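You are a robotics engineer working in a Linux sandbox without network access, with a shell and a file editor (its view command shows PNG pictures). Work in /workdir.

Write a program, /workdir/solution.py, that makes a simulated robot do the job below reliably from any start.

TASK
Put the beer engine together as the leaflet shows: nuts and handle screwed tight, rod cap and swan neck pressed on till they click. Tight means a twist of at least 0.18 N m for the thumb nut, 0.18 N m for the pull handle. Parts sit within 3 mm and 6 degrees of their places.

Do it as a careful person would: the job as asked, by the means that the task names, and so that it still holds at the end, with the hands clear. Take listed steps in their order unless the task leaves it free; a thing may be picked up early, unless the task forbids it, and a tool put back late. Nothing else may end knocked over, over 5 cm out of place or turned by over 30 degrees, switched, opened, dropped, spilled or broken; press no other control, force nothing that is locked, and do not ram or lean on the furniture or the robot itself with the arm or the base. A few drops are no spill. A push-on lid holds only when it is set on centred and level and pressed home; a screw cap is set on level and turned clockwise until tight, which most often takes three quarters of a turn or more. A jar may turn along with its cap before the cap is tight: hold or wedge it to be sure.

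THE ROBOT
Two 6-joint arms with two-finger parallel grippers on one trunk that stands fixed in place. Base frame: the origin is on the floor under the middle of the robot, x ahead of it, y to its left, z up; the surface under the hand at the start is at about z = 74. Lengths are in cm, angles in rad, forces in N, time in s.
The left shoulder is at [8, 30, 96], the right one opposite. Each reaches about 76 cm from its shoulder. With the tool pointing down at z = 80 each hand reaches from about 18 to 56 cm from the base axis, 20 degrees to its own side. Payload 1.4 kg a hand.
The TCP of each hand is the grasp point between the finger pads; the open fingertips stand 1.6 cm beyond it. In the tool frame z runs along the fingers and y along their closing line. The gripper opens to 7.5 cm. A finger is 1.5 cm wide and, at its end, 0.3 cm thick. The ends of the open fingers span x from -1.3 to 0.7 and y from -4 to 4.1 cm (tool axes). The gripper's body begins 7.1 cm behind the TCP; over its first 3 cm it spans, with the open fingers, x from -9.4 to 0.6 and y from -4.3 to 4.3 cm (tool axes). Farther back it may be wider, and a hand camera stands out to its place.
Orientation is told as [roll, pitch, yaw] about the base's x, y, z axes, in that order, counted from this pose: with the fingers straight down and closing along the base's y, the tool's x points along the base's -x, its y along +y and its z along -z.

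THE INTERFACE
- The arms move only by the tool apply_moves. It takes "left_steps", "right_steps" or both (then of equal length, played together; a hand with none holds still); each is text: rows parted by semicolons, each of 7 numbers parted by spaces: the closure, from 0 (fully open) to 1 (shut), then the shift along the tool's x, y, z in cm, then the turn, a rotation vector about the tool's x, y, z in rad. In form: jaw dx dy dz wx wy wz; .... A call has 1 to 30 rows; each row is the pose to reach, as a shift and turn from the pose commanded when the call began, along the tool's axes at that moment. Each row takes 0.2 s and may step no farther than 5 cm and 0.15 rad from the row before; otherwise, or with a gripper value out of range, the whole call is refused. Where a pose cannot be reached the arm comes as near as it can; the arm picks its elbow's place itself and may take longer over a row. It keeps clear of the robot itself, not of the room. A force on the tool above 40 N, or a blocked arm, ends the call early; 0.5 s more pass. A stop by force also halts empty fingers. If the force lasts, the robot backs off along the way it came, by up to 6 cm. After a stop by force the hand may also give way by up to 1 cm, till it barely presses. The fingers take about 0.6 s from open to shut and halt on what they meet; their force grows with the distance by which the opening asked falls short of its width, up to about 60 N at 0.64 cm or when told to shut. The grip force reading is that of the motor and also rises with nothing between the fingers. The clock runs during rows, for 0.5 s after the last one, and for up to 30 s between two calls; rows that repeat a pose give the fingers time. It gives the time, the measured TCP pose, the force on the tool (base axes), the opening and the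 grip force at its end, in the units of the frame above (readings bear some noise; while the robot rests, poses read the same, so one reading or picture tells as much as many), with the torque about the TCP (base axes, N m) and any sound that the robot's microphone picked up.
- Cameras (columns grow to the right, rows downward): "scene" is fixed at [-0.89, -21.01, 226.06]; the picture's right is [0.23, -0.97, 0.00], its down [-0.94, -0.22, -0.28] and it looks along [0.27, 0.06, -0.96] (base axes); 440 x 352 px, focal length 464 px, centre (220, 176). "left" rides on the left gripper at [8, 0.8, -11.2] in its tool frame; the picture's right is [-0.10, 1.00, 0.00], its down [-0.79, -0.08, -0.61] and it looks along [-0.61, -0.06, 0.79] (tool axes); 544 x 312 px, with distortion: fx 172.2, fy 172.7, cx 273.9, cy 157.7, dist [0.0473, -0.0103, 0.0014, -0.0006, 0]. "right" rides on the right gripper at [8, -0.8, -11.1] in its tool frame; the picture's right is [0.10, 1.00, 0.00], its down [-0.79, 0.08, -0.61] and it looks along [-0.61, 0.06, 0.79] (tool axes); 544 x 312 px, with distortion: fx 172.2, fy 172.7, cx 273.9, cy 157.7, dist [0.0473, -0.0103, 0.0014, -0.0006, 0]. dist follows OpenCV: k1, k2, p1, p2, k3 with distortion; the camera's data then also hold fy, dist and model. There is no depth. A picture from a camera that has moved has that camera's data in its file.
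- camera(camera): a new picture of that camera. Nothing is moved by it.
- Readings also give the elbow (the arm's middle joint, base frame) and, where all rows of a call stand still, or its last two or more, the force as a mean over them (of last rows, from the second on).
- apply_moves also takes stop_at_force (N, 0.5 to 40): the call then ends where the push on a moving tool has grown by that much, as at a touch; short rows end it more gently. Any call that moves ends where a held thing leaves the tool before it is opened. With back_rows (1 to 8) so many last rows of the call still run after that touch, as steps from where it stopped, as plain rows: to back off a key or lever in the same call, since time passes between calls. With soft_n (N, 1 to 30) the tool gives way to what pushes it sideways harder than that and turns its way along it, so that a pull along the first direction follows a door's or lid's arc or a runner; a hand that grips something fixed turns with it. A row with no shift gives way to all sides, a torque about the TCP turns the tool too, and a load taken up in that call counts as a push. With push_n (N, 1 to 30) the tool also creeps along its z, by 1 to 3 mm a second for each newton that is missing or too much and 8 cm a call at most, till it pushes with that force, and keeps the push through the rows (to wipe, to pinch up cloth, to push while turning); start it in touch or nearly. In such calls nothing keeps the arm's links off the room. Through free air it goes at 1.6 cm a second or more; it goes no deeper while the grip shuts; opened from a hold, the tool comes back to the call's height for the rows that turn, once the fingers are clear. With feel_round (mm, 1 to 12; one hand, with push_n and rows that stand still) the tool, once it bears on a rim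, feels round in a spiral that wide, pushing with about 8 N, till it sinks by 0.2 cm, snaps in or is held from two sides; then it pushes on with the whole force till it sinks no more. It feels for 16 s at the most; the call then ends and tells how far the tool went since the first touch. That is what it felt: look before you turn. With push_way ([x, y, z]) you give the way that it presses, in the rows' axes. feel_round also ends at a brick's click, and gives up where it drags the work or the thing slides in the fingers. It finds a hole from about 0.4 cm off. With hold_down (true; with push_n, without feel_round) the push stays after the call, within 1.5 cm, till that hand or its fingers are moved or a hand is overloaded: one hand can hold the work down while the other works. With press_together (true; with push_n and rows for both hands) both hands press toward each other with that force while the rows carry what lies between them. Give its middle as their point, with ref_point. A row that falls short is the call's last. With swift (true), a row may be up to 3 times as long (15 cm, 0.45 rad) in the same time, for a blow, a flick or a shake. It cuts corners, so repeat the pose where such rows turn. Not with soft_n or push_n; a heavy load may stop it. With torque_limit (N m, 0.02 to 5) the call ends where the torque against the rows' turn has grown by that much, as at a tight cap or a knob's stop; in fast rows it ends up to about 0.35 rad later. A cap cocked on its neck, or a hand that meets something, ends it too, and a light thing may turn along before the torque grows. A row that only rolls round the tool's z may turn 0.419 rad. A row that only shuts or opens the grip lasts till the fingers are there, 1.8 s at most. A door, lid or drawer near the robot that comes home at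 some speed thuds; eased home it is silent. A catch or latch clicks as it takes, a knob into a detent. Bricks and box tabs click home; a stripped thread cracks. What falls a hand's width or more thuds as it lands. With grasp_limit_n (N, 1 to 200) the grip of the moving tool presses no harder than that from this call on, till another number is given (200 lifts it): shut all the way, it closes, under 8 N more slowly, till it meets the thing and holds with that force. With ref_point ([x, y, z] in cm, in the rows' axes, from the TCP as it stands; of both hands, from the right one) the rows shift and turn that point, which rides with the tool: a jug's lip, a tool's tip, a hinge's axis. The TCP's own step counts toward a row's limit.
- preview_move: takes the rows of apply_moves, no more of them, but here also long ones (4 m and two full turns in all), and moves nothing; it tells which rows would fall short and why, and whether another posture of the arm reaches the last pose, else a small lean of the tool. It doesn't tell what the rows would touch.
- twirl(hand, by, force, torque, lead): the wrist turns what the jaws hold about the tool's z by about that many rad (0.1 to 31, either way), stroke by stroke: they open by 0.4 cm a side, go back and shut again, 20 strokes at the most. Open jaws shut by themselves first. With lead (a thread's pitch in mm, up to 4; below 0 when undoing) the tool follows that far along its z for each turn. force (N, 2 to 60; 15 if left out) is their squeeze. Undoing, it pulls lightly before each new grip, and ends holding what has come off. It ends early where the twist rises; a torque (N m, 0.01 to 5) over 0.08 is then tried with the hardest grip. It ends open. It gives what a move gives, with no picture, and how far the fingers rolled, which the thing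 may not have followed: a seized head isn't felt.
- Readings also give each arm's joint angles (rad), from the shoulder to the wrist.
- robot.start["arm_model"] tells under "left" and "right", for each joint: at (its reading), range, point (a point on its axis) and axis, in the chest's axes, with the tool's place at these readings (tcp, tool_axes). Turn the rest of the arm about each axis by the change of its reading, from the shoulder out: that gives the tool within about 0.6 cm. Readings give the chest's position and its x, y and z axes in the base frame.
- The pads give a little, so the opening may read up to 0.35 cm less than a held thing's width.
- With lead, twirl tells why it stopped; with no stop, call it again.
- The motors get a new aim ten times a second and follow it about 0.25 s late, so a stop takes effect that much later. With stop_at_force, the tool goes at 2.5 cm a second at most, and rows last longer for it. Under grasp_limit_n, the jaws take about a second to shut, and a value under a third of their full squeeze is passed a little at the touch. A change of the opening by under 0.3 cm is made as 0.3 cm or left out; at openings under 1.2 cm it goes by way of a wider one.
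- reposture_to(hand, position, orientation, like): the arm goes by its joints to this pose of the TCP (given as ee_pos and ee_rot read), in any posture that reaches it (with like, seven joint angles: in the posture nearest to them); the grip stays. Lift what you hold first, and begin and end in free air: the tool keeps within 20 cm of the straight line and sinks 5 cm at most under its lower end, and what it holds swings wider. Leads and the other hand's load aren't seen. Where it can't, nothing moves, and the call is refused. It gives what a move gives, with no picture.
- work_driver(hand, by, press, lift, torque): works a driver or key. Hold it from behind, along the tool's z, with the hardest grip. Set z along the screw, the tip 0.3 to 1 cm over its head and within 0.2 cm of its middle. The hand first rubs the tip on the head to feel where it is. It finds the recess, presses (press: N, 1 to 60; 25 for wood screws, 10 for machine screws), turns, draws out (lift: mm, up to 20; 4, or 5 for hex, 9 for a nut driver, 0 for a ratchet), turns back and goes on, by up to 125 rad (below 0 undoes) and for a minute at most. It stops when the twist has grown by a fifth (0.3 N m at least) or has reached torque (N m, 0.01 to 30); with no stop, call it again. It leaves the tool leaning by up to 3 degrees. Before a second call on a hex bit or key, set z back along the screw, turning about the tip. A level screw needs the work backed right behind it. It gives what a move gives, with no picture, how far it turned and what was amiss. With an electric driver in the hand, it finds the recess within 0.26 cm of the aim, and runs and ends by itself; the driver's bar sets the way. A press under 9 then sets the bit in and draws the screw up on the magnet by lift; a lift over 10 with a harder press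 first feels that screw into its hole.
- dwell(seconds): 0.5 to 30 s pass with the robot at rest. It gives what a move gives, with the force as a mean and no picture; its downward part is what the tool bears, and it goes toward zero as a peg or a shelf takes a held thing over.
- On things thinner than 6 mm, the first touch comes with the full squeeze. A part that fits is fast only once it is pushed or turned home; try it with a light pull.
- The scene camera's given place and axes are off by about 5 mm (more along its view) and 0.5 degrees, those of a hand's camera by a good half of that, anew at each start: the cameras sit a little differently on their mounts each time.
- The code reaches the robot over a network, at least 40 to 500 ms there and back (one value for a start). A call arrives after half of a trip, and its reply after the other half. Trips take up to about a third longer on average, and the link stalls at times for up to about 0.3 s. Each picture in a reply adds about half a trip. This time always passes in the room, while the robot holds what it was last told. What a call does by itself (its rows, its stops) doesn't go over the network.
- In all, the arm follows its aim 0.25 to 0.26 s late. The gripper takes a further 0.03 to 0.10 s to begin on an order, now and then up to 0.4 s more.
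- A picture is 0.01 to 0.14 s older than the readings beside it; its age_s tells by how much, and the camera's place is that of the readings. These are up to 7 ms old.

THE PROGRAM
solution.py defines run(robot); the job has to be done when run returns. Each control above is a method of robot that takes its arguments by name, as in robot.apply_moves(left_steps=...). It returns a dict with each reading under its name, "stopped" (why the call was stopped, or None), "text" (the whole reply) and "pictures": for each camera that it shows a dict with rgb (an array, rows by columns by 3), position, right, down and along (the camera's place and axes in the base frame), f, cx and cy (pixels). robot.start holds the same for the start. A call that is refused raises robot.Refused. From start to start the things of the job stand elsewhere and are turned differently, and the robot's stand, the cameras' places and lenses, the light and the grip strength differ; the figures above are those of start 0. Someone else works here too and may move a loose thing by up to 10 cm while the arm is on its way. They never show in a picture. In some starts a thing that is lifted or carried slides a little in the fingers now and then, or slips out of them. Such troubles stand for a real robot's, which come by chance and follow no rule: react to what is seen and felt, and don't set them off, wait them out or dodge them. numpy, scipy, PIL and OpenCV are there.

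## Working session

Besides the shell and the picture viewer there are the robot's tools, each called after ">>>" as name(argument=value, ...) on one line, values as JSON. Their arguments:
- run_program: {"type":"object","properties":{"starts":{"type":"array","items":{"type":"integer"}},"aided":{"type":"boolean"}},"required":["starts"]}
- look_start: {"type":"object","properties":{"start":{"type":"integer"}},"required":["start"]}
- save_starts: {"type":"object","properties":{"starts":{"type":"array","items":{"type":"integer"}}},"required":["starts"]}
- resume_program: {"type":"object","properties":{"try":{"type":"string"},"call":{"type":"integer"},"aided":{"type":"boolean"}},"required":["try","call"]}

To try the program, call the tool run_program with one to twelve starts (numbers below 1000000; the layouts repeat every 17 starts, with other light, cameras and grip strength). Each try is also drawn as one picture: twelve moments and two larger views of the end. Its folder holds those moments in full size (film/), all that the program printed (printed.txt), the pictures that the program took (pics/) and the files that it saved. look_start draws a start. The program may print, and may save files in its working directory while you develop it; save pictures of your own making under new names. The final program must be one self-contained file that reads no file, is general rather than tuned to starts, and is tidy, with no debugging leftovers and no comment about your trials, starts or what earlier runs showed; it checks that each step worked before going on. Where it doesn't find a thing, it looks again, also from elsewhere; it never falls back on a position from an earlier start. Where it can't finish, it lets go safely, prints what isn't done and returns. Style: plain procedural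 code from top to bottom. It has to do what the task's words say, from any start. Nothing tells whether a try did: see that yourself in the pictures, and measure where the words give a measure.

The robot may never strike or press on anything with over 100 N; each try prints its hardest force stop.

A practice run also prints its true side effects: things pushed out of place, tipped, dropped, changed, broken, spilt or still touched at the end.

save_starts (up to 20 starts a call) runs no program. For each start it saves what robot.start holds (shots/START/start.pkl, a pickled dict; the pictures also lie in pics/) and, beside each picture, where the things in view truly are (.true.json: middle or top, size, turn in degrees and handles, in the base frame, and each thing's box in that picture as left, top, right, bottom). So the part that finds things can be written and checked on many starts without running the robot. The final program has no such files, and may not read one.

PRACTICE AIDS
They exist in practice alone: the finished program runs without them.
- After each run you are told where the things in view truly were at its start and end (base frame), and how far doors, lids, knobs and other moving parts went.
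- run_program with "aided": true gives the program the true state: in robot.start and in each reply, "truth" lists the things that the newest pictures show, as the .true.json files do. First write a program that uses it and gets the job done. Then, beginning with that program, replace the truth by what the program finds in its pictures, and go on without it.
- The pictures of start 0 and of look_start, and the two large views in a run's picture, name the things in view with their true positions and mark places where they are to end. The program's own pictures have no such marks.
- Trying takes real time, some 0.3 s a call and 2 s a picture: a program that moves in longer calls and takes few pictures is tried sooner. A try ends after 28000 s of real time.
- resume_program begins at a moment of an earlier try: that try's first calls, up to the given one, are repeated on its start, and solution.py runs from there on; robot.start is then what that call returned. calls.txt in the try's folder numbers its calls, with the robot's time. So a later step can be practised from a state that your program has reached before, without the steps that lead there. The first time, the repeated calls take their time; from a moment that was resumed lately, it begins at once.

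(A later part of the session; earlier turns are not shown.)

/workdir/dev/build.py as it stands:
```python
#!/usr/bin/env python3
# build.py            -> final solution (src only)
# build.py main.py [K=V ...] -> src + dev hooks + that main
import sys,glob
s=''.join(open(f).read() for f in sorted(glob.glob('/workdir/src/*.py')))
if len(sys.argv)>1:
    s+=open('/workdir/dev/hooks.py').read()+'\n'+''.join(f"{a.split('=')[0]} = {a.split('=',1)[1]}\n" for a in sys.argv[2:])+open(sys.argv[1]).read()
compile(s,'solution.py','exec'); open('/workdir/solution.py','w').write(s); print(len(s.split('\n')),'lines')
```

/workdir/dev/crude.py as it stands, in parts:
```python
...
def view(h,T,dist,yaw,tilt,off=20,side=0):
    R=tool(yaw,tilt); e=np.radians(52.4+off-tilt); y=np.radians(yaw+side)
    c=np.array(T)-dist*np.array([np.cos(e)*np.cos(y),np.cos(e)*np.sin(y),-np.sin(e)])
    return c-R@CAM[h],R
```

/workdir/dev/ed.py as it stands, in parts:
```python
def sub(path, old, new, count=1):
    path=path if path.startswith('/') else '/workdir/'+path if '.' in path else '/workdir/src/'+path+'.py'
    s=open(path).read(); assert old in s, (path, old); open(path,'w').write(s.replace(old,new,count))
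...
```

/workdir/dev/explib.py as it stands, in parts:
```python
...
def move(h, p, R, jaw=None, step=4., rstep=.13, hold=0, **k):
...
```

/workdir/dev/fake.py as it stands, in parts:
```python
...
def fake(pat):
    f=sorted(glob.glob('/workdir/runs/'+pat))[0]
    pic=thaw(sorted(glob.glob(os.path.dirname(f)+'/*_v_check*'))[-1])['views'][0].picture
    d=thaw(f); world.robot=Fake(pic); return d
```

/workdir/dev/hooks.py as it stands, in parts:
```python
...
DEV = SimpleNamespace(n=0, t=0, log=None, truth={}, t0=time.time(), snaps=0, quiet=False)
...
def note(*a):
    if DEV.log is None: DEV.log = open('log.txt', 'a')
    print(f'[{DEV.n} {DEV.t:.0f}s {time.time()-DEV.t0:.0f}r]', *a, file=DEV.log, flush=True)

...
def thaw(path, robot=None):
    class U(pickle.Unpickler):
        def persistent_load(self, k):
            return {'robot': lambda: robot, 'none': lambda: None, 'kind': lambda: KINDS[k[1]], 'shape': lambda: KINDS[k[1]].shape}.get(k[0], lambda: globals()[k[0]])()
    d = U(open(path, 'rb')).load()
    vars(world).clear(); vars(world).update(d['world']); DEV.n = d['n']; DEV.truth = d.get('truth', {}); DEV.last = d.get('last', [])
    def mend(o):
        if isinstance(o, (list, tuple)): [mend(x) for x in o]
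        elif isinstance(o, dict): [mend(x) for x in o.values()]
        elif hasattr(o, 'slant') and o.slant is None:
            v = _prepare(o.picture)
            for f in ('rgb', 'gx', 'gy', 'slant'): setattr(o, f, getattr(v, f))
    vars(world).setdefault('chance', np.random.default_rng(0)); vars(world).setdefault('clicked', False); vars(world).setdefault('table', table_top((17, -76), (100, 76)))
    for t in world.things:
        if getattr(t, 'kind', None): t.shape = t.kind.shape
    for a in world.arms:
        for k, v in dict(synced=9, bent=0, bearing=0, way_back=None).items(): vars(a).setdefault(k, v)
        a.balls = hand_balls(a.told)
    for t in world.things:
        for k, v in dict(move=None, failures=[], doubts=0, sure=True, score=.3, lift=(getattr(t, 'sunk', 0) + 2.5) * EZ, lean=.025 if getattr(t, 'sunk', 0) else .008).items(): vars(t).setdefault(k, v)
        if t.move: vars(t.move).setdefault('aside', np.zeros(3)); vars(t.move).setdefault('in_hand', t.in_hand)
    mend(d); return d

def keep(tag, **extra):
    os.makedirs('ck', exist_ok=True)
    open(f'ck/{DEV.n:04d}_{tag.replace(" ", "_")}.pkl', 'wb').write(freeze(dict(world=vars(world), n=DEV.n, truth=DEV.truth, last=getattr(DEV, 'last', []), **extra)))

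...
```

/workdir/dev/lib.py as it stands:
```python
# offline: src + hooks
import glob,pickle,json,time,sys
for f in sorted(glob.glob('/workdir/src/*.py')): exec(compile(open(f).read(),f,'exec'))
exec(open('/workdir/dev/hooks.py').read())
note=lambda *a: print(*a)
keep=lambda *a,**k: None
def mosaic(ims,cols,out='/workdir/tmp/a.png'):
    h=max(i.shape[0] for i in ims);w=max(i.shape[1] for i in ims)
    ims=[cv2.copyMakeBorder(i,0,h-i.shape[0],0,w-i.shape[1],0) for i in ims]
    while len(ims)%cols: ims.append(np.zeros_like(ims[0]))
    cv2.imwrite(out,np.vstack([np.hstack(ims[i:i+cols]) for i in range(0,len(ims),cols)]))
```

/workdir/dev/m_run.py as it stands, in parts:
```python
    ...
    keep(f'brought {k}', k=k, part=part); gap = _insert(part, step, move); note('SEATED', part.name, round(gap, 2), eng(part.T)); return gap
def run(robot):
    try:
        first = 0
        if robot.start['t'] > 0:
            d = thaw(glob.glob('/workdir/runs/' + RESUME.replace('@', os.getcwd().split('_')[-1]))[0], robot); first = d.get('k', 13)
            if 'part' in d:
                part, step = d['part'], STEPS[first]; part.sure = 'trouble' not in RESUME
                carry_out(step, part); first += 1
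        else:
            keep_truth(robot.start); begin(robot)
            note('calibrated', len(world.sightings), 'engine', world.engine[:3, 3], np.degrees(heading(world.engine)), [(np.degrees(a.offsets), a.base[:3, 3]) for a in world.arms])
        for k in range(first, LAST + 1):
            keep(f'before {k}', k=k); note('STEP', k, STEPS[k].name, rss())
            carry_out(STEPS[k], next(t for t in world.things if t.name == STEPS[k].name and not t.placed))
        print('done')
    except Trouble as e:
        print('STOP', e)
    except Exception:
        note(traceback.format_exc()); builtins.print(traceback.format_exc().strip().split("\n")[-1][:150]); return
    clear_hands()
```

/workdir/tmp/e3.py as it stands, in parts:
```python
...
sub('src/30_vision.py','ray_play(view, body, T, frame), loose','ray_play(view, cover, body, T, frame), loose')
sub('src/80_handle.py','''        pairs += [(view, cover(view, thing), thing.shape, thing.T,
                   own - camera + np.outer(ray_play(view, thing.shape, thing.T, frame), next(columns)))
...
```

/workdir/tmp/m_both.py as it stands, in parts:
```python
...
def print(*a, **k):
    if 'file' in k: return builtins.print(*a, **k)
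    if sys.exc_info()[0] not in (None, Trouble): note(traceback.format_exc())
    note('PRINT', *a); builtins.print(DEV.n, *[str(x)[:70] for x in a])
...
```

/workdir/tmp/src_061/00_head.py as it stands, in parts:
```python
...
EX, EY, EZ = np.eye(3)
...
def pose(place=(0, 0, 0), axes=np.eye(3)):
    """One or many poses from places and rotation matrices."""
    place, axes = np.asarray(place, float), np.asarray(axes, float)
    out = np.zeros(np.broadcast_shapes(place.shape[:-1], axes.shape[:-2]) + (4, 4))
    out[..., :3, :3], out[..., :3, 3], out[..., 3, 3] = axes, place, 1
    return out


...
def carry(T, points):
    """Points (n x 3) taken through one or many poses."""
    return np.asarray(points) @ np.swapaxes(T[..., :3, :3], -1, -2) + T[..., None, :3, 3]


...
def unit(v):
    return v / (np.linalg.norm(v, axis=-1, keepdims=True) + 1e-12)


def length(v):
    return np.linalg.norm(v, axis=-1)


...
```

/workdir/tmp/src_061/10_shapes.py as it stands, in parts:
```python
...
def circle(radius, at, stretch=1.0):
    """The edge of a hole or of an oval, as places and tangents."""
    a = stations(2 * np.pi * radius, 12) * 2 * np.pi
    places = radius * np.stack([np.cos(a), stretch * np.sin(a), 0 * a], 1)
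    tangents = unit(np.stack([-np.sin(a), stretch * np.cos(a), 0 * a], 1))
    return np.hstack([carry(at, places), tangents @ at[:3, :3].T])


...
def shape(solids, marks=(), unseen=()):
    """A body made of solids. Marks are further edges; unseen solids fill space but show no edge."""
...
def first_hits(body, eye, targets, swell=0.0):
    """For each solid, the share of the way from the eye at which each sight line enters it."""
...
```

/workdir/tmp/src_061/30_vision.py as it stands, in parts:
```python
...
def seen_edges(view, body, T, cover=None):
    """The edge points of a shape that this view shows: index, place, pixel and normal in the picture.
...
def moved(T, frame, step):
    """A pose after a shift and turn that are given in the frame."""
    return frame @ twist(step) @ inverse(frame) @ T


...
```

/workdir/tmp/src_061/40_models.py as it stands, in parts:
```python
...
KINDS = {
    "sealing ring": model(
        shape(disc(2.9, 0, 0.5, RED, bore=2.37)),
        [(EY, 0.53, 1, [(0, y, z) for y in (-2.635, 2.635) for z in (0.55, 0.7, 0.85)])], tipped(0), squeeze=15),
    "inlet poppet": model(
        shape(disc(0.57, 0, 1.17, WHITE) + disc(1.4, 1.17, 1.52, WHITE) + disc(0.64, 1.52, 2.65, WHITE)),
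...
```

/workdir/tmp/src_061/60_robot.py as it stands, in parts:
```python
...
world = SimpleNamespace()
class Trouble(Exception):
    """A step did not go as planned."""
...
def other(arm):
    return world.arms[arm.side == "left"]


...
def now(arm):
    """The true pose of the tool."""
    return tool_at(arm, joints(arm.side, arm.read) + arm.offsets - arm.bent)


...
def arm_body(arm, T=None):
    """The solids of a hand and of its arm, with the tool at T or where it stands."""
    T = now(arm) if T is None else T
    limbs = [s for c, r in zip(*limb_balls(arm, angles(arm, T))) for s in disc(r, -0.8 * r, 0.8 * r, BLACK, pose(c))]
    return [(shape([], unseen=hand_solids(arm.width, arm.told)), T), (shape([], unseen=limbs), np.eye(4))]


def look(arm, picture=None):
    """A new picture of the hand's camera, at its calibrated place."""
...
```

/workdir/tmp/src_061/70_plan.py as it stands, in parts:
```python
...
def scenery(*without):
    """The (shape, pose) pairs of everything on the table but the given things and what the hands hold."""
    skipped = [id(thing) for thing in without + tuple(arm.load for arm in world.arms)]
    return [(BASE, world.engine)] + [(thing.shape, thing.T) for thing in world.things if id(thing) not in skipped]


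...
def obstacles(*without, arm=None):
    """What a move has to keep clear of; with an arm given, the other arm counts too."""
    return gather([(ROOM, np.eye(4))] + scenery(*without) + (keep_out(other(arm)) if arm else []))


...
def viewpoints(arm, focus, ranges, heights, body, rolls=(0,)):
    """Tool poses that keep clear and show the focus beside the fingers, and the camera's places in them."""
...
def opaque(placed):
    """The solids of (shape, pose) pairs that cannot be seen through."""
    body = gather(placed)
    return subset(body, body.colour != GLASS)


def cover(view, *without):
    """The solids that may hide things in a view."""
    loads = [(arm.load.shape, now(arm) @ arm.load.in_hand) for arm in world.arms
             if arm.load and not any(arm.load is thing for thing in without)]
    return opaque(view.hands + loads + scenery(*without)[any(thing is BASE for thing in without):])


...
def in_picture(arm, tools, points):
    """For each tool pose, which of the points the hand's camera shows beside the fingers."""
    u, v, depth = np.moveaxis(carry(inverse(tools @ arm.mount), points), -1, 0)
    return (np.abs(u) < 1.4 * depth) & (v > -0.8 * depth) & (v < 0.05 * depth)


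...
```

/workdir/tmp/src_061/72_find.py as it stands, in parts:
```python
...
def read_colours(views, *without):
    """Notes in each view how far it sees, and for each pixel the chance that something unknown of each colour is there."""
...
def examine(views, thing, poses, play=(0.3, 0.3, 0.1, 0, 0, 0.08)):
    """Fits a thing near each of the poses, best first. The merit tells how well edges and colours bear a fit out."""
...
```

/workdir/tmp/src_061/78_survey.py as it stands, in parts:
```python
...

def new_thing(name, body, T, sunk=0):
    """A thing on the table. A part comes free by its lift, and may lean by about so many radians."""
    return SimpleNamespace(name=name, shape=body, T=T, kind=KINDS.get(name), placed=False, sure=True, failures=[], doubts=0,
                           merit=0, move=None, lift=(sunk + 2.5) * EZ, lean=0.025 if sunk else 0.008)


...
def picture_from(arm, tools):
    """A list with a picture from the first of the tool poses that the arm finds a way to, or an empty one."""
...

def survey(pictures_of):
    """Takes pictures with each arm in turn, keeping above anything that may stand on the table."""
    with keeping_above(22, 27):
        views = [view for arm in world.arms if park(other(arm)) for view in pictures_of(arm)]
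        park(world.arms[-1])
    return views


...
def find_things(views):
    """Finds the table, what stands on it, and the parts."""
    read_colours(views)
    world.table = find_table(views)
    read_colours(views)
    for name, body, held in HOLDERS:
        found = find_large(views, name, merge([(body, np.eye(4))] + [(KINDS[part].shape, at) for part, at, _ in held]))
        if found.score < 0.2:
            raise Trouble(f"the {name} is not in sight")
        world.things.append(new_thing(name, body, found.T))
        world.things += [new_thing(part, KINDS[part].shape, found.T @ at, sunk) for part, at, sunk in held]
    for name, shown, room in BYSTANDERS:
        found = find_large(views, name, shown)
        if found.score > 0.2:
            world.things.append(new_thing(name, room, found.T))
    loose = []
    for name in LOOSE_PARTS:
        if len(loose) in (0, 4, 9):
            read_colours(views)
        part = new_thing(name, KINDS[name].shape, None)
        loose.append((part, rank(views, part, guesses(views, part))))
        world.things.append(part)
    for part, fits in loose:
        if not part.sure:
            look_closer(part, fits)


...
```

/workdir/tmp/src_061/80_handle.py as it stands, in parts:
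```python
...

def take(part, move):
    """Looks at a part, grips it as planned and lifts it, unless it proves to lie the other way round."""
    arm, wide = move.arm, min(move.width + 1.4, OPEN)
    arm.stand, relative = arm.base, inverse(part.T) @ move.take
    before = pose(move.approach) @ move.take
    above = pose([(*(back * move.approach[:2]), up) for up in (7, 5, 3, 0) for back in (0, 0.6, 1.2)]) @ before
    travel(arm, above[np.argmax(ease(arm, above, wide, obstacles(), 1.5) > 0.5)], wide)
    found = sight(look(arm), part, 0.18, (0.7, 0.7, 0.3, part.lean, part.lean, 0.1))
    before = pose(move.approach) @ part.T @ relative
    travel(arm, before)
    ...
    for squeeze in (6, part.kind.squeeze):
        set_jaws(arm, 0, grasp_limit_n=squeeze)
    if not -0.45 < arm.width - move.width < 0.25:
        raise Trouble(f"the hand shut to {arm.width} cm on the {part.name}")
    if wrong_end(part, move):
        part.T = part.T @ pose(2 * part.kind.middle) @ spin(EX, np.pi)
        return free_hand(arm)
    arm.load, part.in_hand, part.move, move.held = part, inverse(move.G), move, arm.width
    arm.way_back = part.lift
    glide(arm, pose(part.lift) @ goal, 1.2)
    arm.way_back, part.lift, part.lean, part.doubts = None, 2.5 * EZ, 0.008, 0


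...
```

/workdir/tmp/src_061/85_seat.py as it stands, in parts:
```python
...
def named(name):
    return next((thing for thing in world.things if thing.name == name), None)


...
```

```bash
cd /workdir && grep -n -A12 "^def park\|^def read_colours\|^def appeal" src/*.py | cut -d- -f3- | cut -c1-170; grep -A32 "^def post_watcher" src/*.py | cut -d- -f2- | cut -c1-170; cat > tmp/hang.py <<'EOF'
exec(open('/workdir/dev/lib.py').read())
runs=sorted(sum([glob.glob(f'/workdir/runs/{r}_start*') for r in sys.argv[1:]],[]))
for run in runs:
    line=os.path.basename(run)[-3:]
    for name,hn,sunk in (('swan_neck','parts block',1.8),('pull_handle','peg board',1.4)):
        fs=sorted(glob.glob(f'{run}/ck/*_v_load_{name}.pkl'))
        if not fs: continue
        d=thaw(fs[0]); part=d['part']; view=d['views'][0]; holder=named(hn)
        lift=pose((sunk+2.5)*EZ)
        read_colours([view])
        a,b=[examine([view],holder,[T],(0.5,0.5,0.5,0.04,0.04,0.04))[0] for T in (holder.T,lift@holder.T)]
        o=other(view.arm); v=copy.copy(view); v.T=now(o)@o.mount; v.hands=arm_body(o)[:1]+arm_body(view.arm)
        n=len(seen_edges(v,holder.shape,holder.T,cover(v,holder))[0])
        line+=f" | {a.score:.2f}/{a.count:3d}/{a.colour:.2f} {b.score:.2f}/{b.count:3d}/{b.colour:.2f}={b.merit:.2f} {n}"
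    print(line,flush=True)
EOF
export OMP_NUM_THREADS=1; (python3 tmp/hang.py 061 > tmp/h1.txt 2>&1 &  python3 tmp/hang.py 057 > tmp/h2.txt 2>&1; wait); cat tmp/h1.txt tmp/h2.txt | cut -c1-120
```

```text
src/70_plan.py:161:def park(arm):
    """Takes an arm out of the way, high at its own side; tells whether it is there."""
    goal = pose((26, 39 * SIDE[arm.side], 106), turn(0.4 * SIDE[arm.side] * EZ) @ turn(-0.45 * EY) @ DOWN)
    if pace(now(arm), goal) < 3:
        return True
    rows = route(arm, goal, arm.width)
    return rows is not None and follow(arm, rows)


# ---------------------------------------------------------------- planning grips

def narrow(score, check):
    """Lowers each positive score to what the check gives for its index."""

src/72_find.py:24:def read_colours(views, *without):
    """Notes in each view how far it sees, and for each pixel the chance that something unknown of each colour is there."""
    middle = TABLE_GRID[np.all(np.abs(TABLE_GRID[:, :2] - (52, 0)) < (26, 54), 1)]
    for view in views:
        pixels = np.stack(np.meshgrid(*(np.arange(1.5, n + 2, 4) for n in view.size)), -1)
        rays = cv2.undistortPoints(((pixels - view.centre) / view.focal).reshape(-1, 1, 2), np.eye(3), view.dist)[:, 0]
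        known = gather([(cover(view, *without), np.eye(4)), world.table])
        rays = carry(view.T, unit(np.column_stack([rays, np.ones(len(rays))])))
        hits = np.hstack([first_hits(known, view.T[:3, 3], some, 0.2) for some in np.array_split(rays, 20)])
        view.depth = hits.min(0).reshape(pixels.shape[:2]) + 0.4
        behind = np.where(np.isinf(view.depth), MOTLEY, known.colour[hits.argmin(0)].reshape(view.depth.shape))
        behind = behind.repeat(4, 0).repeat(4, 1)[:view.size[1], :view.size[0], None]
        u, v, weight = pixels_of(view, middle + 0.3 * EZ)

src/72_find.py:87:def appeal(views, drawn, poses, blur):
    """For each pose of a sketch, how its colours stand out from the ground round it, and how well its edges fit."""
    poses = poses.astype("f4")
    spots = carry(poses, drawn.points.astype("f4"))
    outward = (spots - spots.mean(1, keepdims=True))[:, :16] * np.float32([1, 1, 0])
    ground = spots[:, :16] + 0.3 * outward + unit(outward) * (1.2 + 0.6 * length(outward).mean(1))[:, None, None]
    ground[..., 2] = spots[..., 2].min(1, keepdims=True) + 0.2
    shown = np.array([pixels_of(view, spots[:, :4])[2].mean(1) for view in views])
    shown *= shown >= np.sort(shown, 0)[-7:][0]
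    sums = np.zeros((2, len(poses)))
    for view, weights in zip(views, shown):
        i = np.flatnonzero(weights)
        sums[0, i] += weights[i] * (likeness([view], spots[i], drawn.colours) - 0.7 * likeness([view], ground[i], drawn.colours[:16]))
src/70_plan.py:def post_watcher(arm, part, places, worker_poses, second=False):
    """Takes an arm to where its camera sees the foot of a part, at each of its places, across the working hand's view.

    A second post shows the body of the part, across the view from where the arm now is.
    """
    worker = other(arm)
    working = [solid for tool in worker_poses for solid in keep_out(worker, tool)] + [(part.shape, T) for T in places]
    edges = part.shape.edges[:, :3]
    foot = edges[(edges[:, 2] < edges[:, 2].min() + 2.6) | (length(edges[:, :2]) > 5)]
    points = carry(places, np.outer(np.linspace(0.3, 1.1, 9), part.kind.middle) if second else foot[::len(foot) // 40 + 1])
    focus = points.mean((0, 1))
    tools, eyes = viewpoints(arm, focus, (15, 19, 24, 30, 37, 44, 52), (8, 20, 33, 48),
                             gather([(obstacles(part), np.eye(4))] + working))
    eyes, index = np.unique(eyes.round(3), axis=0, return_inverse=True)
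    camera = now(arm) @ arm.mount if second else worker_poses[0] @ worker.mount
    across = np.cross(unit(focus - eyes), unit(focus - camera[:3, 3]))
    worth = across[:, 2] ** 4 if second else 0.1 + length(across) ** 2
    for spots, tool in zip(points, worker_poses):
        hiding = opaque(scenery(part) + arm_body(worker, tool))
        worth *= np.array([0.1 + np.mean(first_hits(hiding, eye, spots).min(0) > 0.97) for eye in eyes]) ** 2
    worth = (worth / length(focus - eyes))[index.ravel()] * (1 - 0.002 * np.minimum(pace(tools, now(arm)), 100))
    worth *= in_picture(arm, tools, points.reshape(-1, 3)).mean(1) ** 2
    worth *= 0.05 + np.minimum(in_picture(arm, tools, carry(world.engine, BASE.edges[::20, :3])).mean(1), 0.6)
    for best in np.argsort(-worth)[:30:6]:
        rows = route(arm, tools[best], OPEN, 2)
        if rows is not None and follow(arm, rows, OPEN):
            return
    raise Trouble(f"no view of the {part.name} from the side")
122 | 0.76/ 49/0.00 0.51/ 70/0.03=0.32 130 | 0.00/  0/0.00 0.00/  0/0.00=0.00 365
123 | 0.81/ 48/0.00 0.51/ 69/0.04=0.34 37 | 0.58/ 13/0.00 0.22/182/0.00=0.11 286
124 | 0.78/ 55/0.00 0.22/ 69/0.04=0.15 198 | 0.00/  0/0.00 0.00/  0/0.00=0.00 365
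125 | 0.73/ 53/0.00 0.42/ 76/0.03=0.27 25 | 0.00/  0/0.00 0.00/  0/0.00=0.00 0
126 | 0.80/ 47/0.00 0.15/ 63/0.03=0.10 23 | 0.68/ 19/0.00 0.22/209/0.03=0.14 0
127 | 0.81/ 54/0.00 0.17/ 79/0.02=0.10 204 | 0.00/  0/0.00 0.12/148/0.00=0.06 17
128 | 0.80/ 47/0.00 0.28/ 63/0.06=0.21 0 | 0.54/ 24/0.00 0.14/210/0.01=0.07 0
129 | 0.69/ 46/0.00 0.44/ 75/0.03=0.28 0 | 0.00/  0/0.00 0.02/ 27/0.00=0.01 33
130 | 0.77/ 42/0.00 0.56/ 59/0.01=0.30 0 | 0.00/  0/0.00 0.07/ 24/0.00=0.03 465
131 | 0.80/ 49/0.00 0.43/ 75/0.01=0.25 0 | 0.59/ 60/0.00 0.25/212/0.01=0.13 0
132 | 0.76/ 51/0.00 0.22/ 70/0.04=0.15 53 | 0.00/  0/0.00 0.00/  0/0.00=0.00 115
133 | 0.76/ 49/0.00 0.13/ 77/0.02=0.07 206 | 0.00/  0/0.00 0.24/ 27/0.00=0.12 36
100 | 0.00/  0/0.00 0.03/  8/0.00=0.01 0 | 0.00/  0/0.00 0.00/  0/0.00=0.00 184
101 | 0.77/ 47/0.00 0.42/ 75/0.01=0.23 130 | 0.00/  0/0.00 0.00/  2/0.00=0.00 132
t85 | 0.76/ 45/0.00 0.51/ 77/0.02=0.31 0 | 0.71/ 95/0.00 0.35/108/0.02=0.22 451
t87 | 0.77/ 52/0.00 0.50/ 75/0.02=0.31 94 | 0.00/  0/0.00 0.00/  8/0.00=0.00 448
t88 | 0.75/ 53/0.00 0.48/ 71/0.03=0.30 202 | 0.00/  0/0.00 0.00/  0/0.00=0.00 361
t90 | 0.80/ 51/0.00 0.38/ 70/0.04=0.25 189 | 0.00/  0/0.00 0.00/  0/0.00=0.00 344
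t92 | 0.82/ 54/0.00 0.47/ 65/0.02=0.28 133 | 0.64/ 16/0.00 0.24/201/0.02=0.14 0
t93 | 0.80/ 50/0.00 0.21/ 82/0.00=0.11 233 | 0.00/  0/0.00 0.10/119/0.00=0.05 455
t94 | 0.81/ 52/0.00 0.25/ 68/0.05=0.18 214 | 0.60/ 52/0.00 0.18/241/0.00=0.09 0
t96 | 0.66/ 24/0.00 0.22/ 56/0.02=0.13 0 | 0.00/  0/0.00 0.07/ 31/0.00=0.04 278
t97 | 0.77/ 52/0.00 0.45/ 75/0.01=0.26 248 | 0.58/ 29/0.00 0.23/155/0.01=0.12 0
t99 | 0.74/ 57/0.00 0.21/ 84/0.02=0.13 74 | 0.00/  0/0.00 0.24/ 25/0.00=0.12 29
```

```bash
cd /workdir && for f in viewpoints picture_from travel scenery; do awk "/^def $f\\(/{p=1;print;next} p&&/^(def |# ---|@)/{exit} p" src/70_plan.py src/75_calibrate.py src/78_survey.py | grep -v '^$' | cut -c1-170; done; cat dev/ed.py
```

```text
def viewpoints(arm, focus, ranges, heights, body, rolls=(0,)):
    """Tool poses that keep clear and show the focus beside the fingers, and the camera's places in them."""
    around, up, far, aside, below, roll = (a.ravel() for a in np.meshgrid(
        np.arange(-120, 121, 12) * DEG, np.array(heights) * DEG, ranges, np.array([-40, -20, 0, 20, 40]) * DEG,
        np.array([12, 28]) * DEG, np.array(rolls) * DEG))
    eyes = focus - far[:, None] * np.stack([np.cos(around) * np.cos(up), np.sin(around) * np.cos(up), -np.sin(up)], 1)
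    tools = spin(EZ, around + aside) @ spin(EY, up - below - 53 * DEG) @ pose(axes=DOWN) @ spin(EZ, roll)
    tools[:, :3, 3] = eyes - tools[:, :3, :3] @ arm.mount[:3, 3]
    u, v, depth = carry(inverse(tools @ arm.mount), [focus])[:, 0].T
    q = angles(arm, tools)
    good = np.flatnonzero((np.abs(u) < 1.05 * depth) & (v > -0.65 * depth) & (v < -0.1 * depth) & (slack(arm, q) > 0.08))
    good = good[clearance(arm, q[good], OPEN, body, most=2.5) >= 2.4] if len(good) else good
    return tools[good], eyes[good]
def picture_from(arm, tools):
    """A list with a picture from the first of the tool poses that the arm finds a way to, or an empty one."""
    for tool in tools:
        rows = route(arm, tool, OPEN, 2)
        if rows is not None:
            follow(arm, rows, OPEN)
            return [look(arm)]
    return []
def travel(arm, goal, width=None):
    """Takes the tool to a pose by a way that keeps clear, and sets the opening of an empty hand."""
    for _ in range(3):
        rows = route(arm, goal, arm.width if width is None else width)
        if rows is not None and follow(arm, rows, width):
            return
        park(other(arm))
    raise Trouble(f"no clear way for the {arm.side} arm")
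def scenery(*without):
    """The (shape, pose) pairs of everything on the table but the given things and what the hands hold."""
    skipped = [id(thing) for thing in without + tuple(arm.load for arm in world.arms)]
    return [(BASE, world.engine)] + [(thing.shape, thing.T) for thing in world.things if id(thing) not in skipped]
def sub(path, old, new, count=1):
    path=path if path.startswith('/') else '/workdir/'+path if '.' in path else '/workdir/src/'+path+'.py'
    s=open(path).read(); assert old in s, (path, old); open(path,'w').write(s.replace(old,new,count))
def put(path, name, new):
    """replace top-level def name by new text"""
    import re
    path=path if path.startswith('/') else '/workdir/'+path if '.' in path else '/workdir/src/'+path+'.py'
    s=open(path).read(); m=re.search(r'^def '+name+r'\(.*?(?=^\S|\Z)',s[:],re.S|re.M) 
    a=m.start(); m2=re.search(r'^[^\s)]',s[a+4:].split('\n',1)[1],re.M); head=a+4+len(s[a+4:].split('\n',1)[0])+1
    b=head+m2.start() if m2 else len(s)
    open(path,'w').write(s[:a]+(new.strip('\n')+('\n\n\n' if m2 else '\n') if new.strip() else '')+s[b:])
```

```bash
cd /workdir && python3 - <<'EOF'
exec(open('dev/ed.py').read())
sub('80_handle','''def take(part, move):
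''','''def holder_follows(arm, part):
    """Whether its holder has come up with a part. Unless the holder plainly rests, the other hand goes to look at it."""
    holder, views = part.holder, [look(arm), look(other(arm))]
    for again in (False, True):
        if again:
            views += distant_view(other(arm), holder)
        sights = [(view, cover(view, holder)) for view in views]
        rests = fit(sights, holder.shape, holder.T, holder.T, (0.6, 0.6, 0.3, 0.01, 0.01, 0.05), 5)
        hangs = fit(sights, holder.shape, pose(part.lift) @ holder.T, pose(part.lift) @ part.T, (0.4, 0.4, 0.5, 0.07, 0.07, 0.04), 5)
        if rests.score > max(hangs.score, 0.4):
            return False
    return hangs.score > max(rests.score, 0.25) + 0.1


def lift(part, move, goal):
    """Lifts a gripped part. A holder that is wedged on it is set down again, and the part drawn out leaning toward its middle."""
    arm, tool = move.arm, goal
    for lean in (0.05, 0.1, 0.15, 0):
        arm.way_back = part.lift
        glide(arm, pose(part.lift) @ tool, 1.2 if tool is goal else 0.4)
        if not (part.holder and holder_follows(arm, part)):
            arm.way_back, part.holder, part.lift, part.lean, part.doubts = None, None, 2.5 * EZ, 0.008, 0
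            return
        glide(arm, goal, 0.5)
        tool = moved(goal, pose(part.T[:3, 3]), np.r_[0, 0, 0, lean * unit(np.cross(EZ, (part.holder.T - part.T)[:3, 3]))])
        glide(arm, tool, 0.3)
    arm.load, arm.way_back = None, move.approach
    raise Trouble(f"the {part.name} sticks in the {part.holder.name}")


def take(part, move):
''')
sub('80_handle','''    arm.way_back = part.lift
    glide(arm, pose(part.lift) @ goal, 1.2)
    arm.way_back, part.lift, part.lean, part.doubts = None, 2.5 * EZ, 0.008, 0
''','''    lift(part, move, goal)
''')
sub('78_survey','''def new_thing(name, body, T, sunk=0):
    """A thing on the table. A part comes free by its lift, and may lean by about so many radians."""''','''def new_thing(name, body, T, sunk=0, holder=None):
    """A thing on the table. A part may be sunk in a holder, comes free by its lift, and may lean by about so many radians."""''')
sub('78_survey','''merit=0, move=None, lift=(sunk + 2.5) * EZ, lean=0.025 if sunk else 0.008)''','''merit=0, move=None, holder=holder if sunk else None, lift=(sunk + 2.5) * EZ,
                           lean=0.025 if sunk else 0.008)''')
sub('78_survey','''        world.things.append(new_thing(name, body, found.T))
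        world.things += [new_thing(part, KINDS[part].shape, found.T @ at, sunk) for part, at, sunk in held]
''','''        holder = new_thing(name, body, found.T)
        world.things += [holder] + [new_thing(part, KINDS[part].shape, found.T @ at, sunk, holder) for part, at, sunk in held]
''')
sub('78_survey','''def survey(pictures_of):''','''def distant_view(arm, thing):
    """A list with a picture of a large thing, from where little hides it, or an empty one."""
    tools, eyes = viewpoints(arm, thing.T[:3, 3], (36, 46, 58, 72), (25, 40), obstacles(arm=arm))
    hiding, edges = opaque(scenery(thing) + arm_body(other(arm))), carry(thing.T, thing.shape.edges[::20, :3])
    shown = [np.mean(first_hits(hiding, eye, edges).min(0) > 0.97) for eye in eyes] * in_picture(arm, tools, edges).mean(1)
    return picture_from(arm, tools[np.argsort(-shown ** 2 / length(eyes - thing.T[:3, 3]))[:24:6]])


def survey(pictures_of):''')
sub('dev/hooks.py','''        if t.move: vars(t.move)''','''        vars(t).setdefault('holder', named({'swan neck': 'parts block', 'pull handle': 'peg board'}.get(t.name)) if length(t.lift) > 2.6 and not t.move else None)
        if t.move: vars(t.move)''')
open('dev/m_jam.py','w').write(open('dev/m_run.py').read()+'''

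# provoke a wedged holder: the first lift leans away from the holder's middle
_lift = lift
def lift(part, move, goal):
    global glide
    if part.holder and JAM and not getattr(part, 'jammed', 0):
        part.jammed = 1; _glide = glide
        def once(arm, T, step=1.5, **k):
            global glide
            glide = _glide
            tool = moved(goal, pose(part.T[:3, 3]), np.r_[0, 0, 0, -JAM * unit(np.cross(EZ, (part.holder.T - part.T)[:3, 3]))])
            glide(arm, tool, 0.3); return glide(arm, pose(part.lift) @ tool, 1.2)
        glide = once
    _lift(part, move, goal)
_follows = holder_follows
def holder_follows(arm, part):
    global fit
    _fit = fit; got = []
    def spy(*a, **k):
        r = _fit(*a, **k); got.append((a[0], r)); return r
    fit = spy
    try: r = _follows(arm, part)
    finally: fit = _fit
    t = DEV.truth.get(part.holder.name, [{}])[0]
    print('HOLD', part.holder.name[:3], r, ' '.join(f'{f.score:.2f}' for _, f in got), t.get('centre'), t.get('tilt'))
    note('   ', [(f.scores, f.counts) for _, f in got]); keep('v holder', views=[v for v, _ in got[-1][0]], part=part)
    return r
''')
EOF
grep -n "\blift\b" src/*.py | grep -v "part.lift\|80_handle\|78_survey" | cut -c1-160
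for s in 122 125 126 128 130 131; do ls runs/061_start$s/ck/*before_12* runs/061_start$s/ck/*before_14* | xargs -n1 basename | tr '\n' ' '; echo $s; done
cat > tmp/t.py <<'EOF'
exec(open('dev/fake.py').read())
for pat,hn,sunk in [('061_start128/ck/*_v_load_pull_handle*','peg board',1.4),('061_start125/ck/*_v_load_pull_handle*','peg board',1.4),('061_start130/ck/*_v_load_pull_handle*','peg board',1.4),('061_start130/ck/*_v_load_swan_neck*','parts block',1.8)]:
    d=fake(pat); part=d['part']; arm=d['views'][0].arm; t=time.time()
    vs=distant_view(other(arm),named(hn)); h=named(hn)
    print(pat[:12],h.T[:3,3].round(),[(v.T[:3,3].round(),v.tool[:3,3].round(),len(seen_edges(v,h.shape,h.T,cover(v,h))[0])) for v in vs],round(time.time()-t,1))
EOF
OMP_NUM_THREADS=1 python3 tmp/t.py 2>&1 | tail; python3 dev/build.py dev/m_jam.py "RESUME='061_start@/ck/*before_12*'" LAST=14 JAM=0.09
```

```text
src/20_arm.py:23:    lift = np.arctan2(far, high) - np.arctan2(FORE * np.sin(bend), UPPER + FORE * cos)
src/20_arm.py:26:    return np.stack([swing, lift, bend + ELBOW, dip - lift - bend - ELBOW, lean, roll], -1)
0801_before_12.pkl 0928_before_14.pkl 122
0830_before_12.pkl 1049_before_14.pkl 125
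0777_before_12.pkl 0875_before_14.pkl 126
1045_before_12.pkl 1201_before_14.pkl 128
0845_before_12.pkl 0963_before_14.pkl 130
0777_before_12.pkl 0876_before_14.pkl 131
061_start128 [ 52. -30.  74.] [(array([49.,  2., 89.]), array([ 45., -10.,  86.]), 476)] 0.1
061_start125 [ 56. -25.  74.] [(array([46.,  6., 89.]), array([45., -7., 86.]), 471)] 0.1
061_start130 [ 50. -44.  74.] [(array([45., -2., 93.]), array([ 46., -16.,  94.]), 424)] 0.0
061_start130 [49. 26. 74.] [(array([39., -5., 89.]), array([43.,  7., 86.]), 199)] 0.1
2912 lines
```

```bash
cd /workdir && sed -i 's/^def lift(part, move, goal)/def pick_up(part, move, goal)/; s/^    lift(part, move, goal)/    pick_up(part, move, goal)/' src/80_handle.py dev/m_jam.py && sed -i 's/^_lift = lift/_lift = pick_up/' dev/m_jam.py && python3 dev/build.py dev/m_jam.py "RESUME='061_start@/ck/*before_12*'" LAST=14 JAM=0.09
```

```text
2912 lines
```

>>> resume_program(try="061_start126", call=777, aided=true)

```text
start 126: the program ran to its end; ended at 1282 s after 0 calls; force stops 0; side effects: none; picture: runs/063_start126/film.png
truly, at the start (base frame, cm): inlet poppet middle [37.8, 40.2, 75.3], turned -104.0 degrees; sealing ring middle [48.2, -24.5, 77.0], turned -95.0 degrees; pump cylinder middle [35.3, 23.3, 77.7], turned 136.0 degrees; piston middle [45.3, 15.7, 80.0], turned -88.0 degrees; cylinder head middle [32.5, -9.8, 75.3], turned 156.0 degrees; gland bush middle [44.4, 48.8, 75.1], turned 139.0 degrees; rocker arm middle [65.4, -22.9, 76.6], turned -81.0 degrees; pivot pin middle [46.3, -32.3, 76.8], turned -95.0 degrees; drip catcher middle [29.1, 9.4, 75.0], turned -64.0 degrees; pump clip middle [34.9, -53.5, 78.2], turned 164.0 degrees; thumb nut middle [46.4, 3.2, 74.8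], turned -93.0 degrees; thumb nut middle [28.3, -24.7, 74.8], turned -75.0 degrees; rod cap middle [42.2, -1.5, 74.9], turned -59.0 degrees; swan neck middle [55.0, 29.9, 82.6], turned -92.0 degrees; pull handle middle [49.0, -38.6, 85.5], turned -95.0 degrees; peg board middle [47.6, -30.9, 75.7], turned -95.0 degrees
truly, at the end (base frame, cm): inlet poppet middle [57.0, -2.5, 77.9], turned -134.0 degrees; sealing ring middle [57.0, -2.5, 76.4], turned -91.0 degrees; pump cylinder middle [57.1, -2.6, 80.4], turned 44.0 degrees; piston middle [57.1, -2.6, 83.8], turned -144.0 degrees; cylinder head middle [57.0, -1.0, 85.0], turned -89.0 degrees; gland bush middle [57.1, -2.6, 85.5], turned 122.0 degrees; rocker arm middle [57.0, -7.3, 90.2], turned -91.0 degrees; pivot pin middle [56.3, -11.0, 88.8], turned -90.0 degrees; drip catcher middle [57.0, 8.7, 77.2], turned -90.0 degrees; pump clip middle [34.9, -53.5, 78.2], turned 164.0 degrees; thumb nut middle [61.3, -2.5, 86.2], turned -109.0 degrees; thumb nut middle [52.7, -2.5, 86.2], turned -104.0 degrees; rod cap middle [57.1, -2.6, 89.6], turned -75.0 degrees; swan neck middle [55.0, 29.9, 82.6], turned -92.0 degrees; pull handle middle [49.0, -38.6, 85.5], turned -95.0 degrees; peg board middle [47.6, -30.9, 75.7], turned -95.0 degrees
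IndexError: list index out of range
```

>>> resume_program(try="061_start130", call=845, aided=true)

```text
start 130: the program ran to its end; ended at 1422 s after 0 calls; force stops 0; side effects: none; picture: runs/064_start130/film.png
truly, at the start (base frame, cm): inlet poppet middle [47.4, 39.9, 75.2], turned 163.0 degrees; sealing ring middle [49.6, -36.9, 77.0], turned -89.0 degrees; pump cylinder middle [35.6, 37.9, 77.7], turned -57.0 degrees; piston middle [45.1, 7.2, 80.0], turned 28.0 degrees; cylinder head middle [34.4, -29.7, 75.3], turned -85.0 degrees; gland bush middle [25.3, 3.8, 75.1], turned 131.0 degrees; rocker arm middle [30.2, -44.6, 76.6], turned -140.0 degrees; pivot pin middle [48.5, -44.9, 76.8], turned -89.0 degrees; drip catcher middle [34.1, -2.0, 75.0], turned -122.0 degrees; pump clip middle [75.8, -43.3, 78.2], turned -34.0 degrees; thumb nut middle [36.1, 15.5, 74.8], turned 95.0 degrees; thumb nut middle [27.2, -11.1, 74.8], turned -122.0 degrees; rod cap middle [36.4, 7.9, 74.9], turned -144.0 degrees; swan neck middle [53.0, 22.7, 82.6], turned -95.0 degrees; pull handle middle [51.8, -50.9, 85.5], turned -89.0 degrees; parts block middle [49.3, 26.1, 75.0], turned -95.0 degrees
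truly, at the end (base frame, cm): inlet poppet middle [57.0, -12.5, 77.9], turned 36.0 degrees; sealing ring middle [56.9, -12.5, 76.4], turned -66.0 degrees; pump cylinder middle [57.0, -12.5, 80.4], turned -37.0 degrees; piston middle [57.1, -12.5, 83.8], turned 45.0 degrees; cylinder head middle [57.1, -11.1, 85.0], turned -90.0 degrees; gland bush middle [57.1, -12.5, 85.5], turned 48.0 degrees; rocker arm middle [57.0, -17.3, 90.2], turned -91.0 degrees; pivot pin middle [56.3, -21.0, 88.8], turned -90.0 degrees; drip catcher middle [57.0, -1.3, 77.2], turned -89.0 degrees; pump clip middle [75.8, -43.3, 78.2], turned -34.0 degrees; thumb nut middle [52.7, -12.5, 86.2], turned -20.0 degrees; thumb nut middle [61.3, -12.5, 86.2], turned 174.0 degrees; rod cap middle [57.1, -12.5, 89.6], turned 168.0 degrees; swan neck middle [53.0, 22.7, 82.6], turned -95.0 degrees; pull handle middle [51.8, -50.9, 85.5], turned -89.0 degrees; parts block middle [49.3, 26.1, 75.0], turned -95.0 degrees
IndexError: list index out of range
```

```bash
cd /workdir && tail -4 runs/063_start126/log.txt | cut -c1-200; python3 - <<'EOF'
exec(open('dev/ed.py').read())
for f in ('dev/m_jam.py','dev/m_run.py'):
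    sub(f,"glob.glob('/workdir/runs/' + RESUME.replace('@', os.getcwd().split('_')[-1]))[0]","min(glob.glob('/workdir/runs/' + RESUME.replace('@', '*')), key=lambda f: abs(ck_time(f) - robot.start['t']))")
    sub(f,"def run(robot):","""def ck_time(f):
    n = int(os.path.basename(f)[:4])
    return next((float(l.split()[1]) for l in open(os.path.dirname(f) + '/../calls.txt') if int(l.split()[0]) == n), 0)
def run(robot):""")
EOF
python3 dev/build.py dev/m_jam.py "RESUME='061_start@/ck/*before_12*'" LAST=14 JAM=0.09
```

```text
    d = thaw(glob.glob('/workdir/runs/' + RESUME.replace('@', os.getcwd().split('_')[-1]))[0], robot); first = d.get('k', 13)
             ~~~~~~~~~~~~~~~~~~~~~~~~~~~~~~~~~~~~~~~~~~~~~~~~~~~~~~~~~~~~~~~~~~~~~~~~~~~~~^^^
IndexError: list index out of range

2915 lines
```

>>> resume_program(try="061_start126", call=777, aided=true)

```text
start 126: the program ran to its end; ended at 1586 s after 197 calls; force stops 0; side effects: none; picture: runs/065_start126/film.png
truly, at the start (base frame, cm): inlet poppet middle [37.8, 40.2, 75.3], turned -104.0 degrees; sealing ring middle [48.2, -24.5, 77.0], turned -95.0 degrees; pump cylinder middle [35.3, 23.3, 77.7], turned 136.0 degrees; piston middle [45.3, 15.7, 80.0], turned -88.0 degrees; cylinder head middle [32.5, -9.8, 75.3], turned 156.0 degrees; gland bush middle [44.4, 48.8, 75.1], turned 139.0 degrees; rocker arm middle [65.4, -22.9, 76.6], turned -81.0 degrees; pivot pin middle [46.3, -32.3, 76.8], turned -95.0 degrees; drip catcher middle [29.1, 9.4, 75.0], turned -64.0 degrees; pump clip middle [34.9, -53.5, 78.2], turned 164.0 degrees; thumb nut middle [46.4, 3.2, 74.8], turned -93.0 degrees; thumb nut middle [28.3, -24.7, 74.8], turned -75.0 degrees; rod cap middle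 [42.2, -1.5, 74.9], turned -59.0 degrees; swan neck middle [55.0, 29.9, 82.6], turned -92.0 degrees; pull handle middle [49.0, -38.6, 85.5], turned -95.0 degrees; peg board middle [47.6, -30.9, 75.7], turned -95.0 degrees
truly, at the end (base frame, cm): sealing ring middle [57.0, -2.5, 76.4], turned -91.0 degrees; pump cylinder middle [57.1, -2.6, 80.4], turned 44.0 degrees; piston middle [57.1, -2.6, 83.8], turned -144.0 degrees; cylinder head middle [57.0, -1.0, 85.0], turned -89.0 degrees; gland bush middle [57.1, -2.6, 85.5], turned 120.0 degrees; rocker arm middle [57.1, -7.2, 90.2], turned -91.0 degrees; pivot pin middle [56.3, -11.0, 88.8], turned -90.0 degrees; drip catcher middle [57.0, 8.7, 77.2], turned -90.0 degrees; pump clip middle [56.3, -11.0, 94.2], turned -91.0 degrees; thumb nut middle [61.3, -2.5, 86.2], turned -109.0 degrees; thumb nut middle [52.7, -2.5, 86.2], turned -104.0 degrees; rod cap middle [57.1, -2.6, 89.6], turned -75.0 degrees; swan neck middle [56.8, 5.2, 93.0], turned -87.0 degrees; pull handle middle [57.0, -11.0, 100.7], turned -73.0 degrees; peg board middle [47.7, -30.9, 75.7], turned -94.0 degrees; parts block middle [50.6, 33.2, 75.0], turned -95.0 degrees
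793 HOLD par True 0.27 0.33 0.19 0.41 [50.2, 33.1, 77.6] 4
798 HOLD par False 0.73 0.40 [50.6, 33.2, 75.0] 0
901 HOLD peg False 0.44 0.20 [47.7, -30.9, 75.7] 0
972 done
```

>>> resume_program(try="061_start130", call=845, aided=true)

```text
start 130: the program ran to its end; ended at 1818 s after 226 calls; force stops 0; side effects: none; picture: runs/066_start130/film.png
truly, at the start (base frame, cm): inlet poppet middle [47.4, 39.9, 75.2], turned 163.0 degrees; sealing ring middle [49.6, -36.9, 77.0], turned -89.0 degrees; pump cylinder middle [35.6, 37.9, 77.7], turned -57.0 degrees; piston middle [45.1, 7.2, 80.0], turned 28.0 degrees; cylinder head middle [34.4, -29.7, 75.3], turned -85.0 degrees; gland bush middle [25.3, 3.8, 75.1], turned 131.0 degrees; rocker arm middle [30.2, -44.6, 76.6], turned -140.0 degrees; pivot pin middle [48.5, -44.9, 76.8], turned -89.0 degrees; drip catcher middle [34.1, -2.0, 75.0], turned -122.0 degrees; pump clip middle [75.8, -43.3, 78.2], turned -34.0 degrees; thumb nut middle [36.1, 15.5, 74.8], turned 95.0 degrees; thumb nut middle [27.2, -11.1, 74.8], turned -122.0 degrees; rod cap middle [36.4, 7.9, 74.9], turned -144.0 degrees; swan neck middle [53.0, 22.7, 82.6], turned -95.0 degrees; pull handle middle [51.8, -50.9, 85.5], turned -89.0 degrees; parts block middle [49.3, 26.1, 75.0], turned -95.0 degrees
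truly, at the end (base frame, cm): sealing ring middle [56.9, -12.5, 76.4], turned -66.0 degrees; pump cylinder middle [57.0, -12.5, 80.4], turned -37.0 degrees; piston middle [57.1, -12.5, 83.8], turned 54.0 degrees; cylinder head middle [57.1, -11.1, 85.0], turned -90.0 degrees; gland bush middle [57.1, -12.5, 85.5], turned 45.0 degrees; rocker arm middle [57.1, -17.1, 90.2], turned -91.0 degrees; pivot pin middle [56.3, -20.9, 88.8], turned -90.0 degrees; drip catcher middle [57.0, -1.3, 77.2], turned -89.0 degrees; pump clip middle [56.3, -20.9, 94.2], turned -92.0 degrees; thumb nut middle [52.7, -12.5, 86.2], turned -20.0 degrees; thumb nut middle [61.3, -12.5, 86.2], turned 174.0 degrees; rod cap middle [57.1, -12.5, 89.6], turned 177.0 degrees; swan neck middle [57.0, -4.8, 93.0], turned -90.0 degrees; pull handle middle [57.0, -20.9, 100.7], turned -44.0 degrees; peg board middle [50.2, -45.3, 75.7], turned -88.0 degrees; parts block middle [49.4, 26.7, 75.0], turned -103.0 degrees
861 HOLD par True 0.25 0.35 0.10 0.36 [49.1, 26.4, 77.5] 5
866 HOLD par False 0.58 0.51 [49.4, 26.7, 75.0] 0
986 HOLD peg True 0.18 0.43 0.16 0.46 [50.7, -44.8, 77.9] 7
991 HOLD peg False 0.51 0.36 [50.2, -45.3, 75.7] 0
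1069 done
```

```bash
cd /workdir && cat > tmp/hang2.py <<'EOF'
exec(open('/workdir/dev/lib.py').read())
ims=[]
for f in sorted(sum([glob.glob(f'/workdir/runs/{r}_start*/ck/*v_holder*') for r in sys.argv[1:]],[])):
    d=thaw(f); part=d['part']; views=d['views']; holder=part.holder
    t=DEV.truth[holder.name][0]; line=f"{f[14:26]} {holder.name[:3]} up {t['centre'][2]-(75 if holder.name[1]=='a' else 75.7):.1f}"
    up=pose(part.lift-EZ)
    for vs in [[v] for v in views]+[views]:
        sights=[(v,cover(v,holder)) for v in vs]
        a=fit(sights,holder.shape,holder.T,holder.T,(0.6,0.6,0.3,0.01,0.01,0.08),5)
        b=fit(sights,holder.shape,up@holder.T,up@part.T,(0.5,0.5,0.6,0.09,0.09,0.06),8)
        line+=f" | {a.score:.2f}/{a.count:3d} {b.score:.2f}/{b.count:3d} {(b.T-holder.T)[2,3]:.1f}"
    print(line,flush=True)
    for v in (views+[views[0]])[:3]:
        im=v.picture['rgb'][:,:,::-1].copy()
        for T,c in ((a.T,(0,255,0)),(b.T,(255,0,255))):
            for p in seen_edges(v,holder.shape,T,cover(v,holder))[2]: cv2.circle(im,tuple(int(x) for x in p),1,c,-1)
        ims.append(cv2.resize(im[:230][::-1,::-1],None,fx=.75,fy=.75))
mosaic(ims,3)
EOF
OMP_NUM_THREADS=1 python3 tmp/hang2.py 065 066
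```

```text
065_start126 par up 2.6 | 0.25/ 56 0.61/ 70 2.4 | 0.26/ 22 0.21/ 24 3.3 | 0.25/196 0.40/244 2.8 | 0.20/274 0.44/328 2.9
065_start126 par up 0.0 | 0.79/ 50 0.57/ 57 1.9 | 0.75/201 0.56/199 1.9 | 0.73/251 0.33/260 3.1
065_start126 peg up 0.0 | 0.43/  7 0.21/146 4.2 | 0.00/  0 0.02/ 14 2.8 | 0.43/  7 0.18/188 4.2
066_start130 par up 2.5 | 0.25/ 58 0.63/ 66 2.2 | 0.00/  0 0.00/  0 3.3 | 0.23/203 0.44/200 2.9 | 0.21/270 0.45/277 3.0
066_start130 par up 0.0 | 0.78/ 48 0.55/ 61 2.2 | 0.80/191 0.36/199 2.9 | 0.65/243 0.51/249 1.4
066_start130 peg up 2.2 | 0.02/  8 0.76/ 40 3.2 | 0.18/486 0.50/476 2.9 | 0.24/420 0.52/417 3.0 | 0.17/934 0.45/930 3.0
066_start130 peg up 0.0 | 0.00/  0 0.06/ 14 2.7 | 0.51/422 0.48/423 0.9 | 0.51/429 0.47/430 0.9
```

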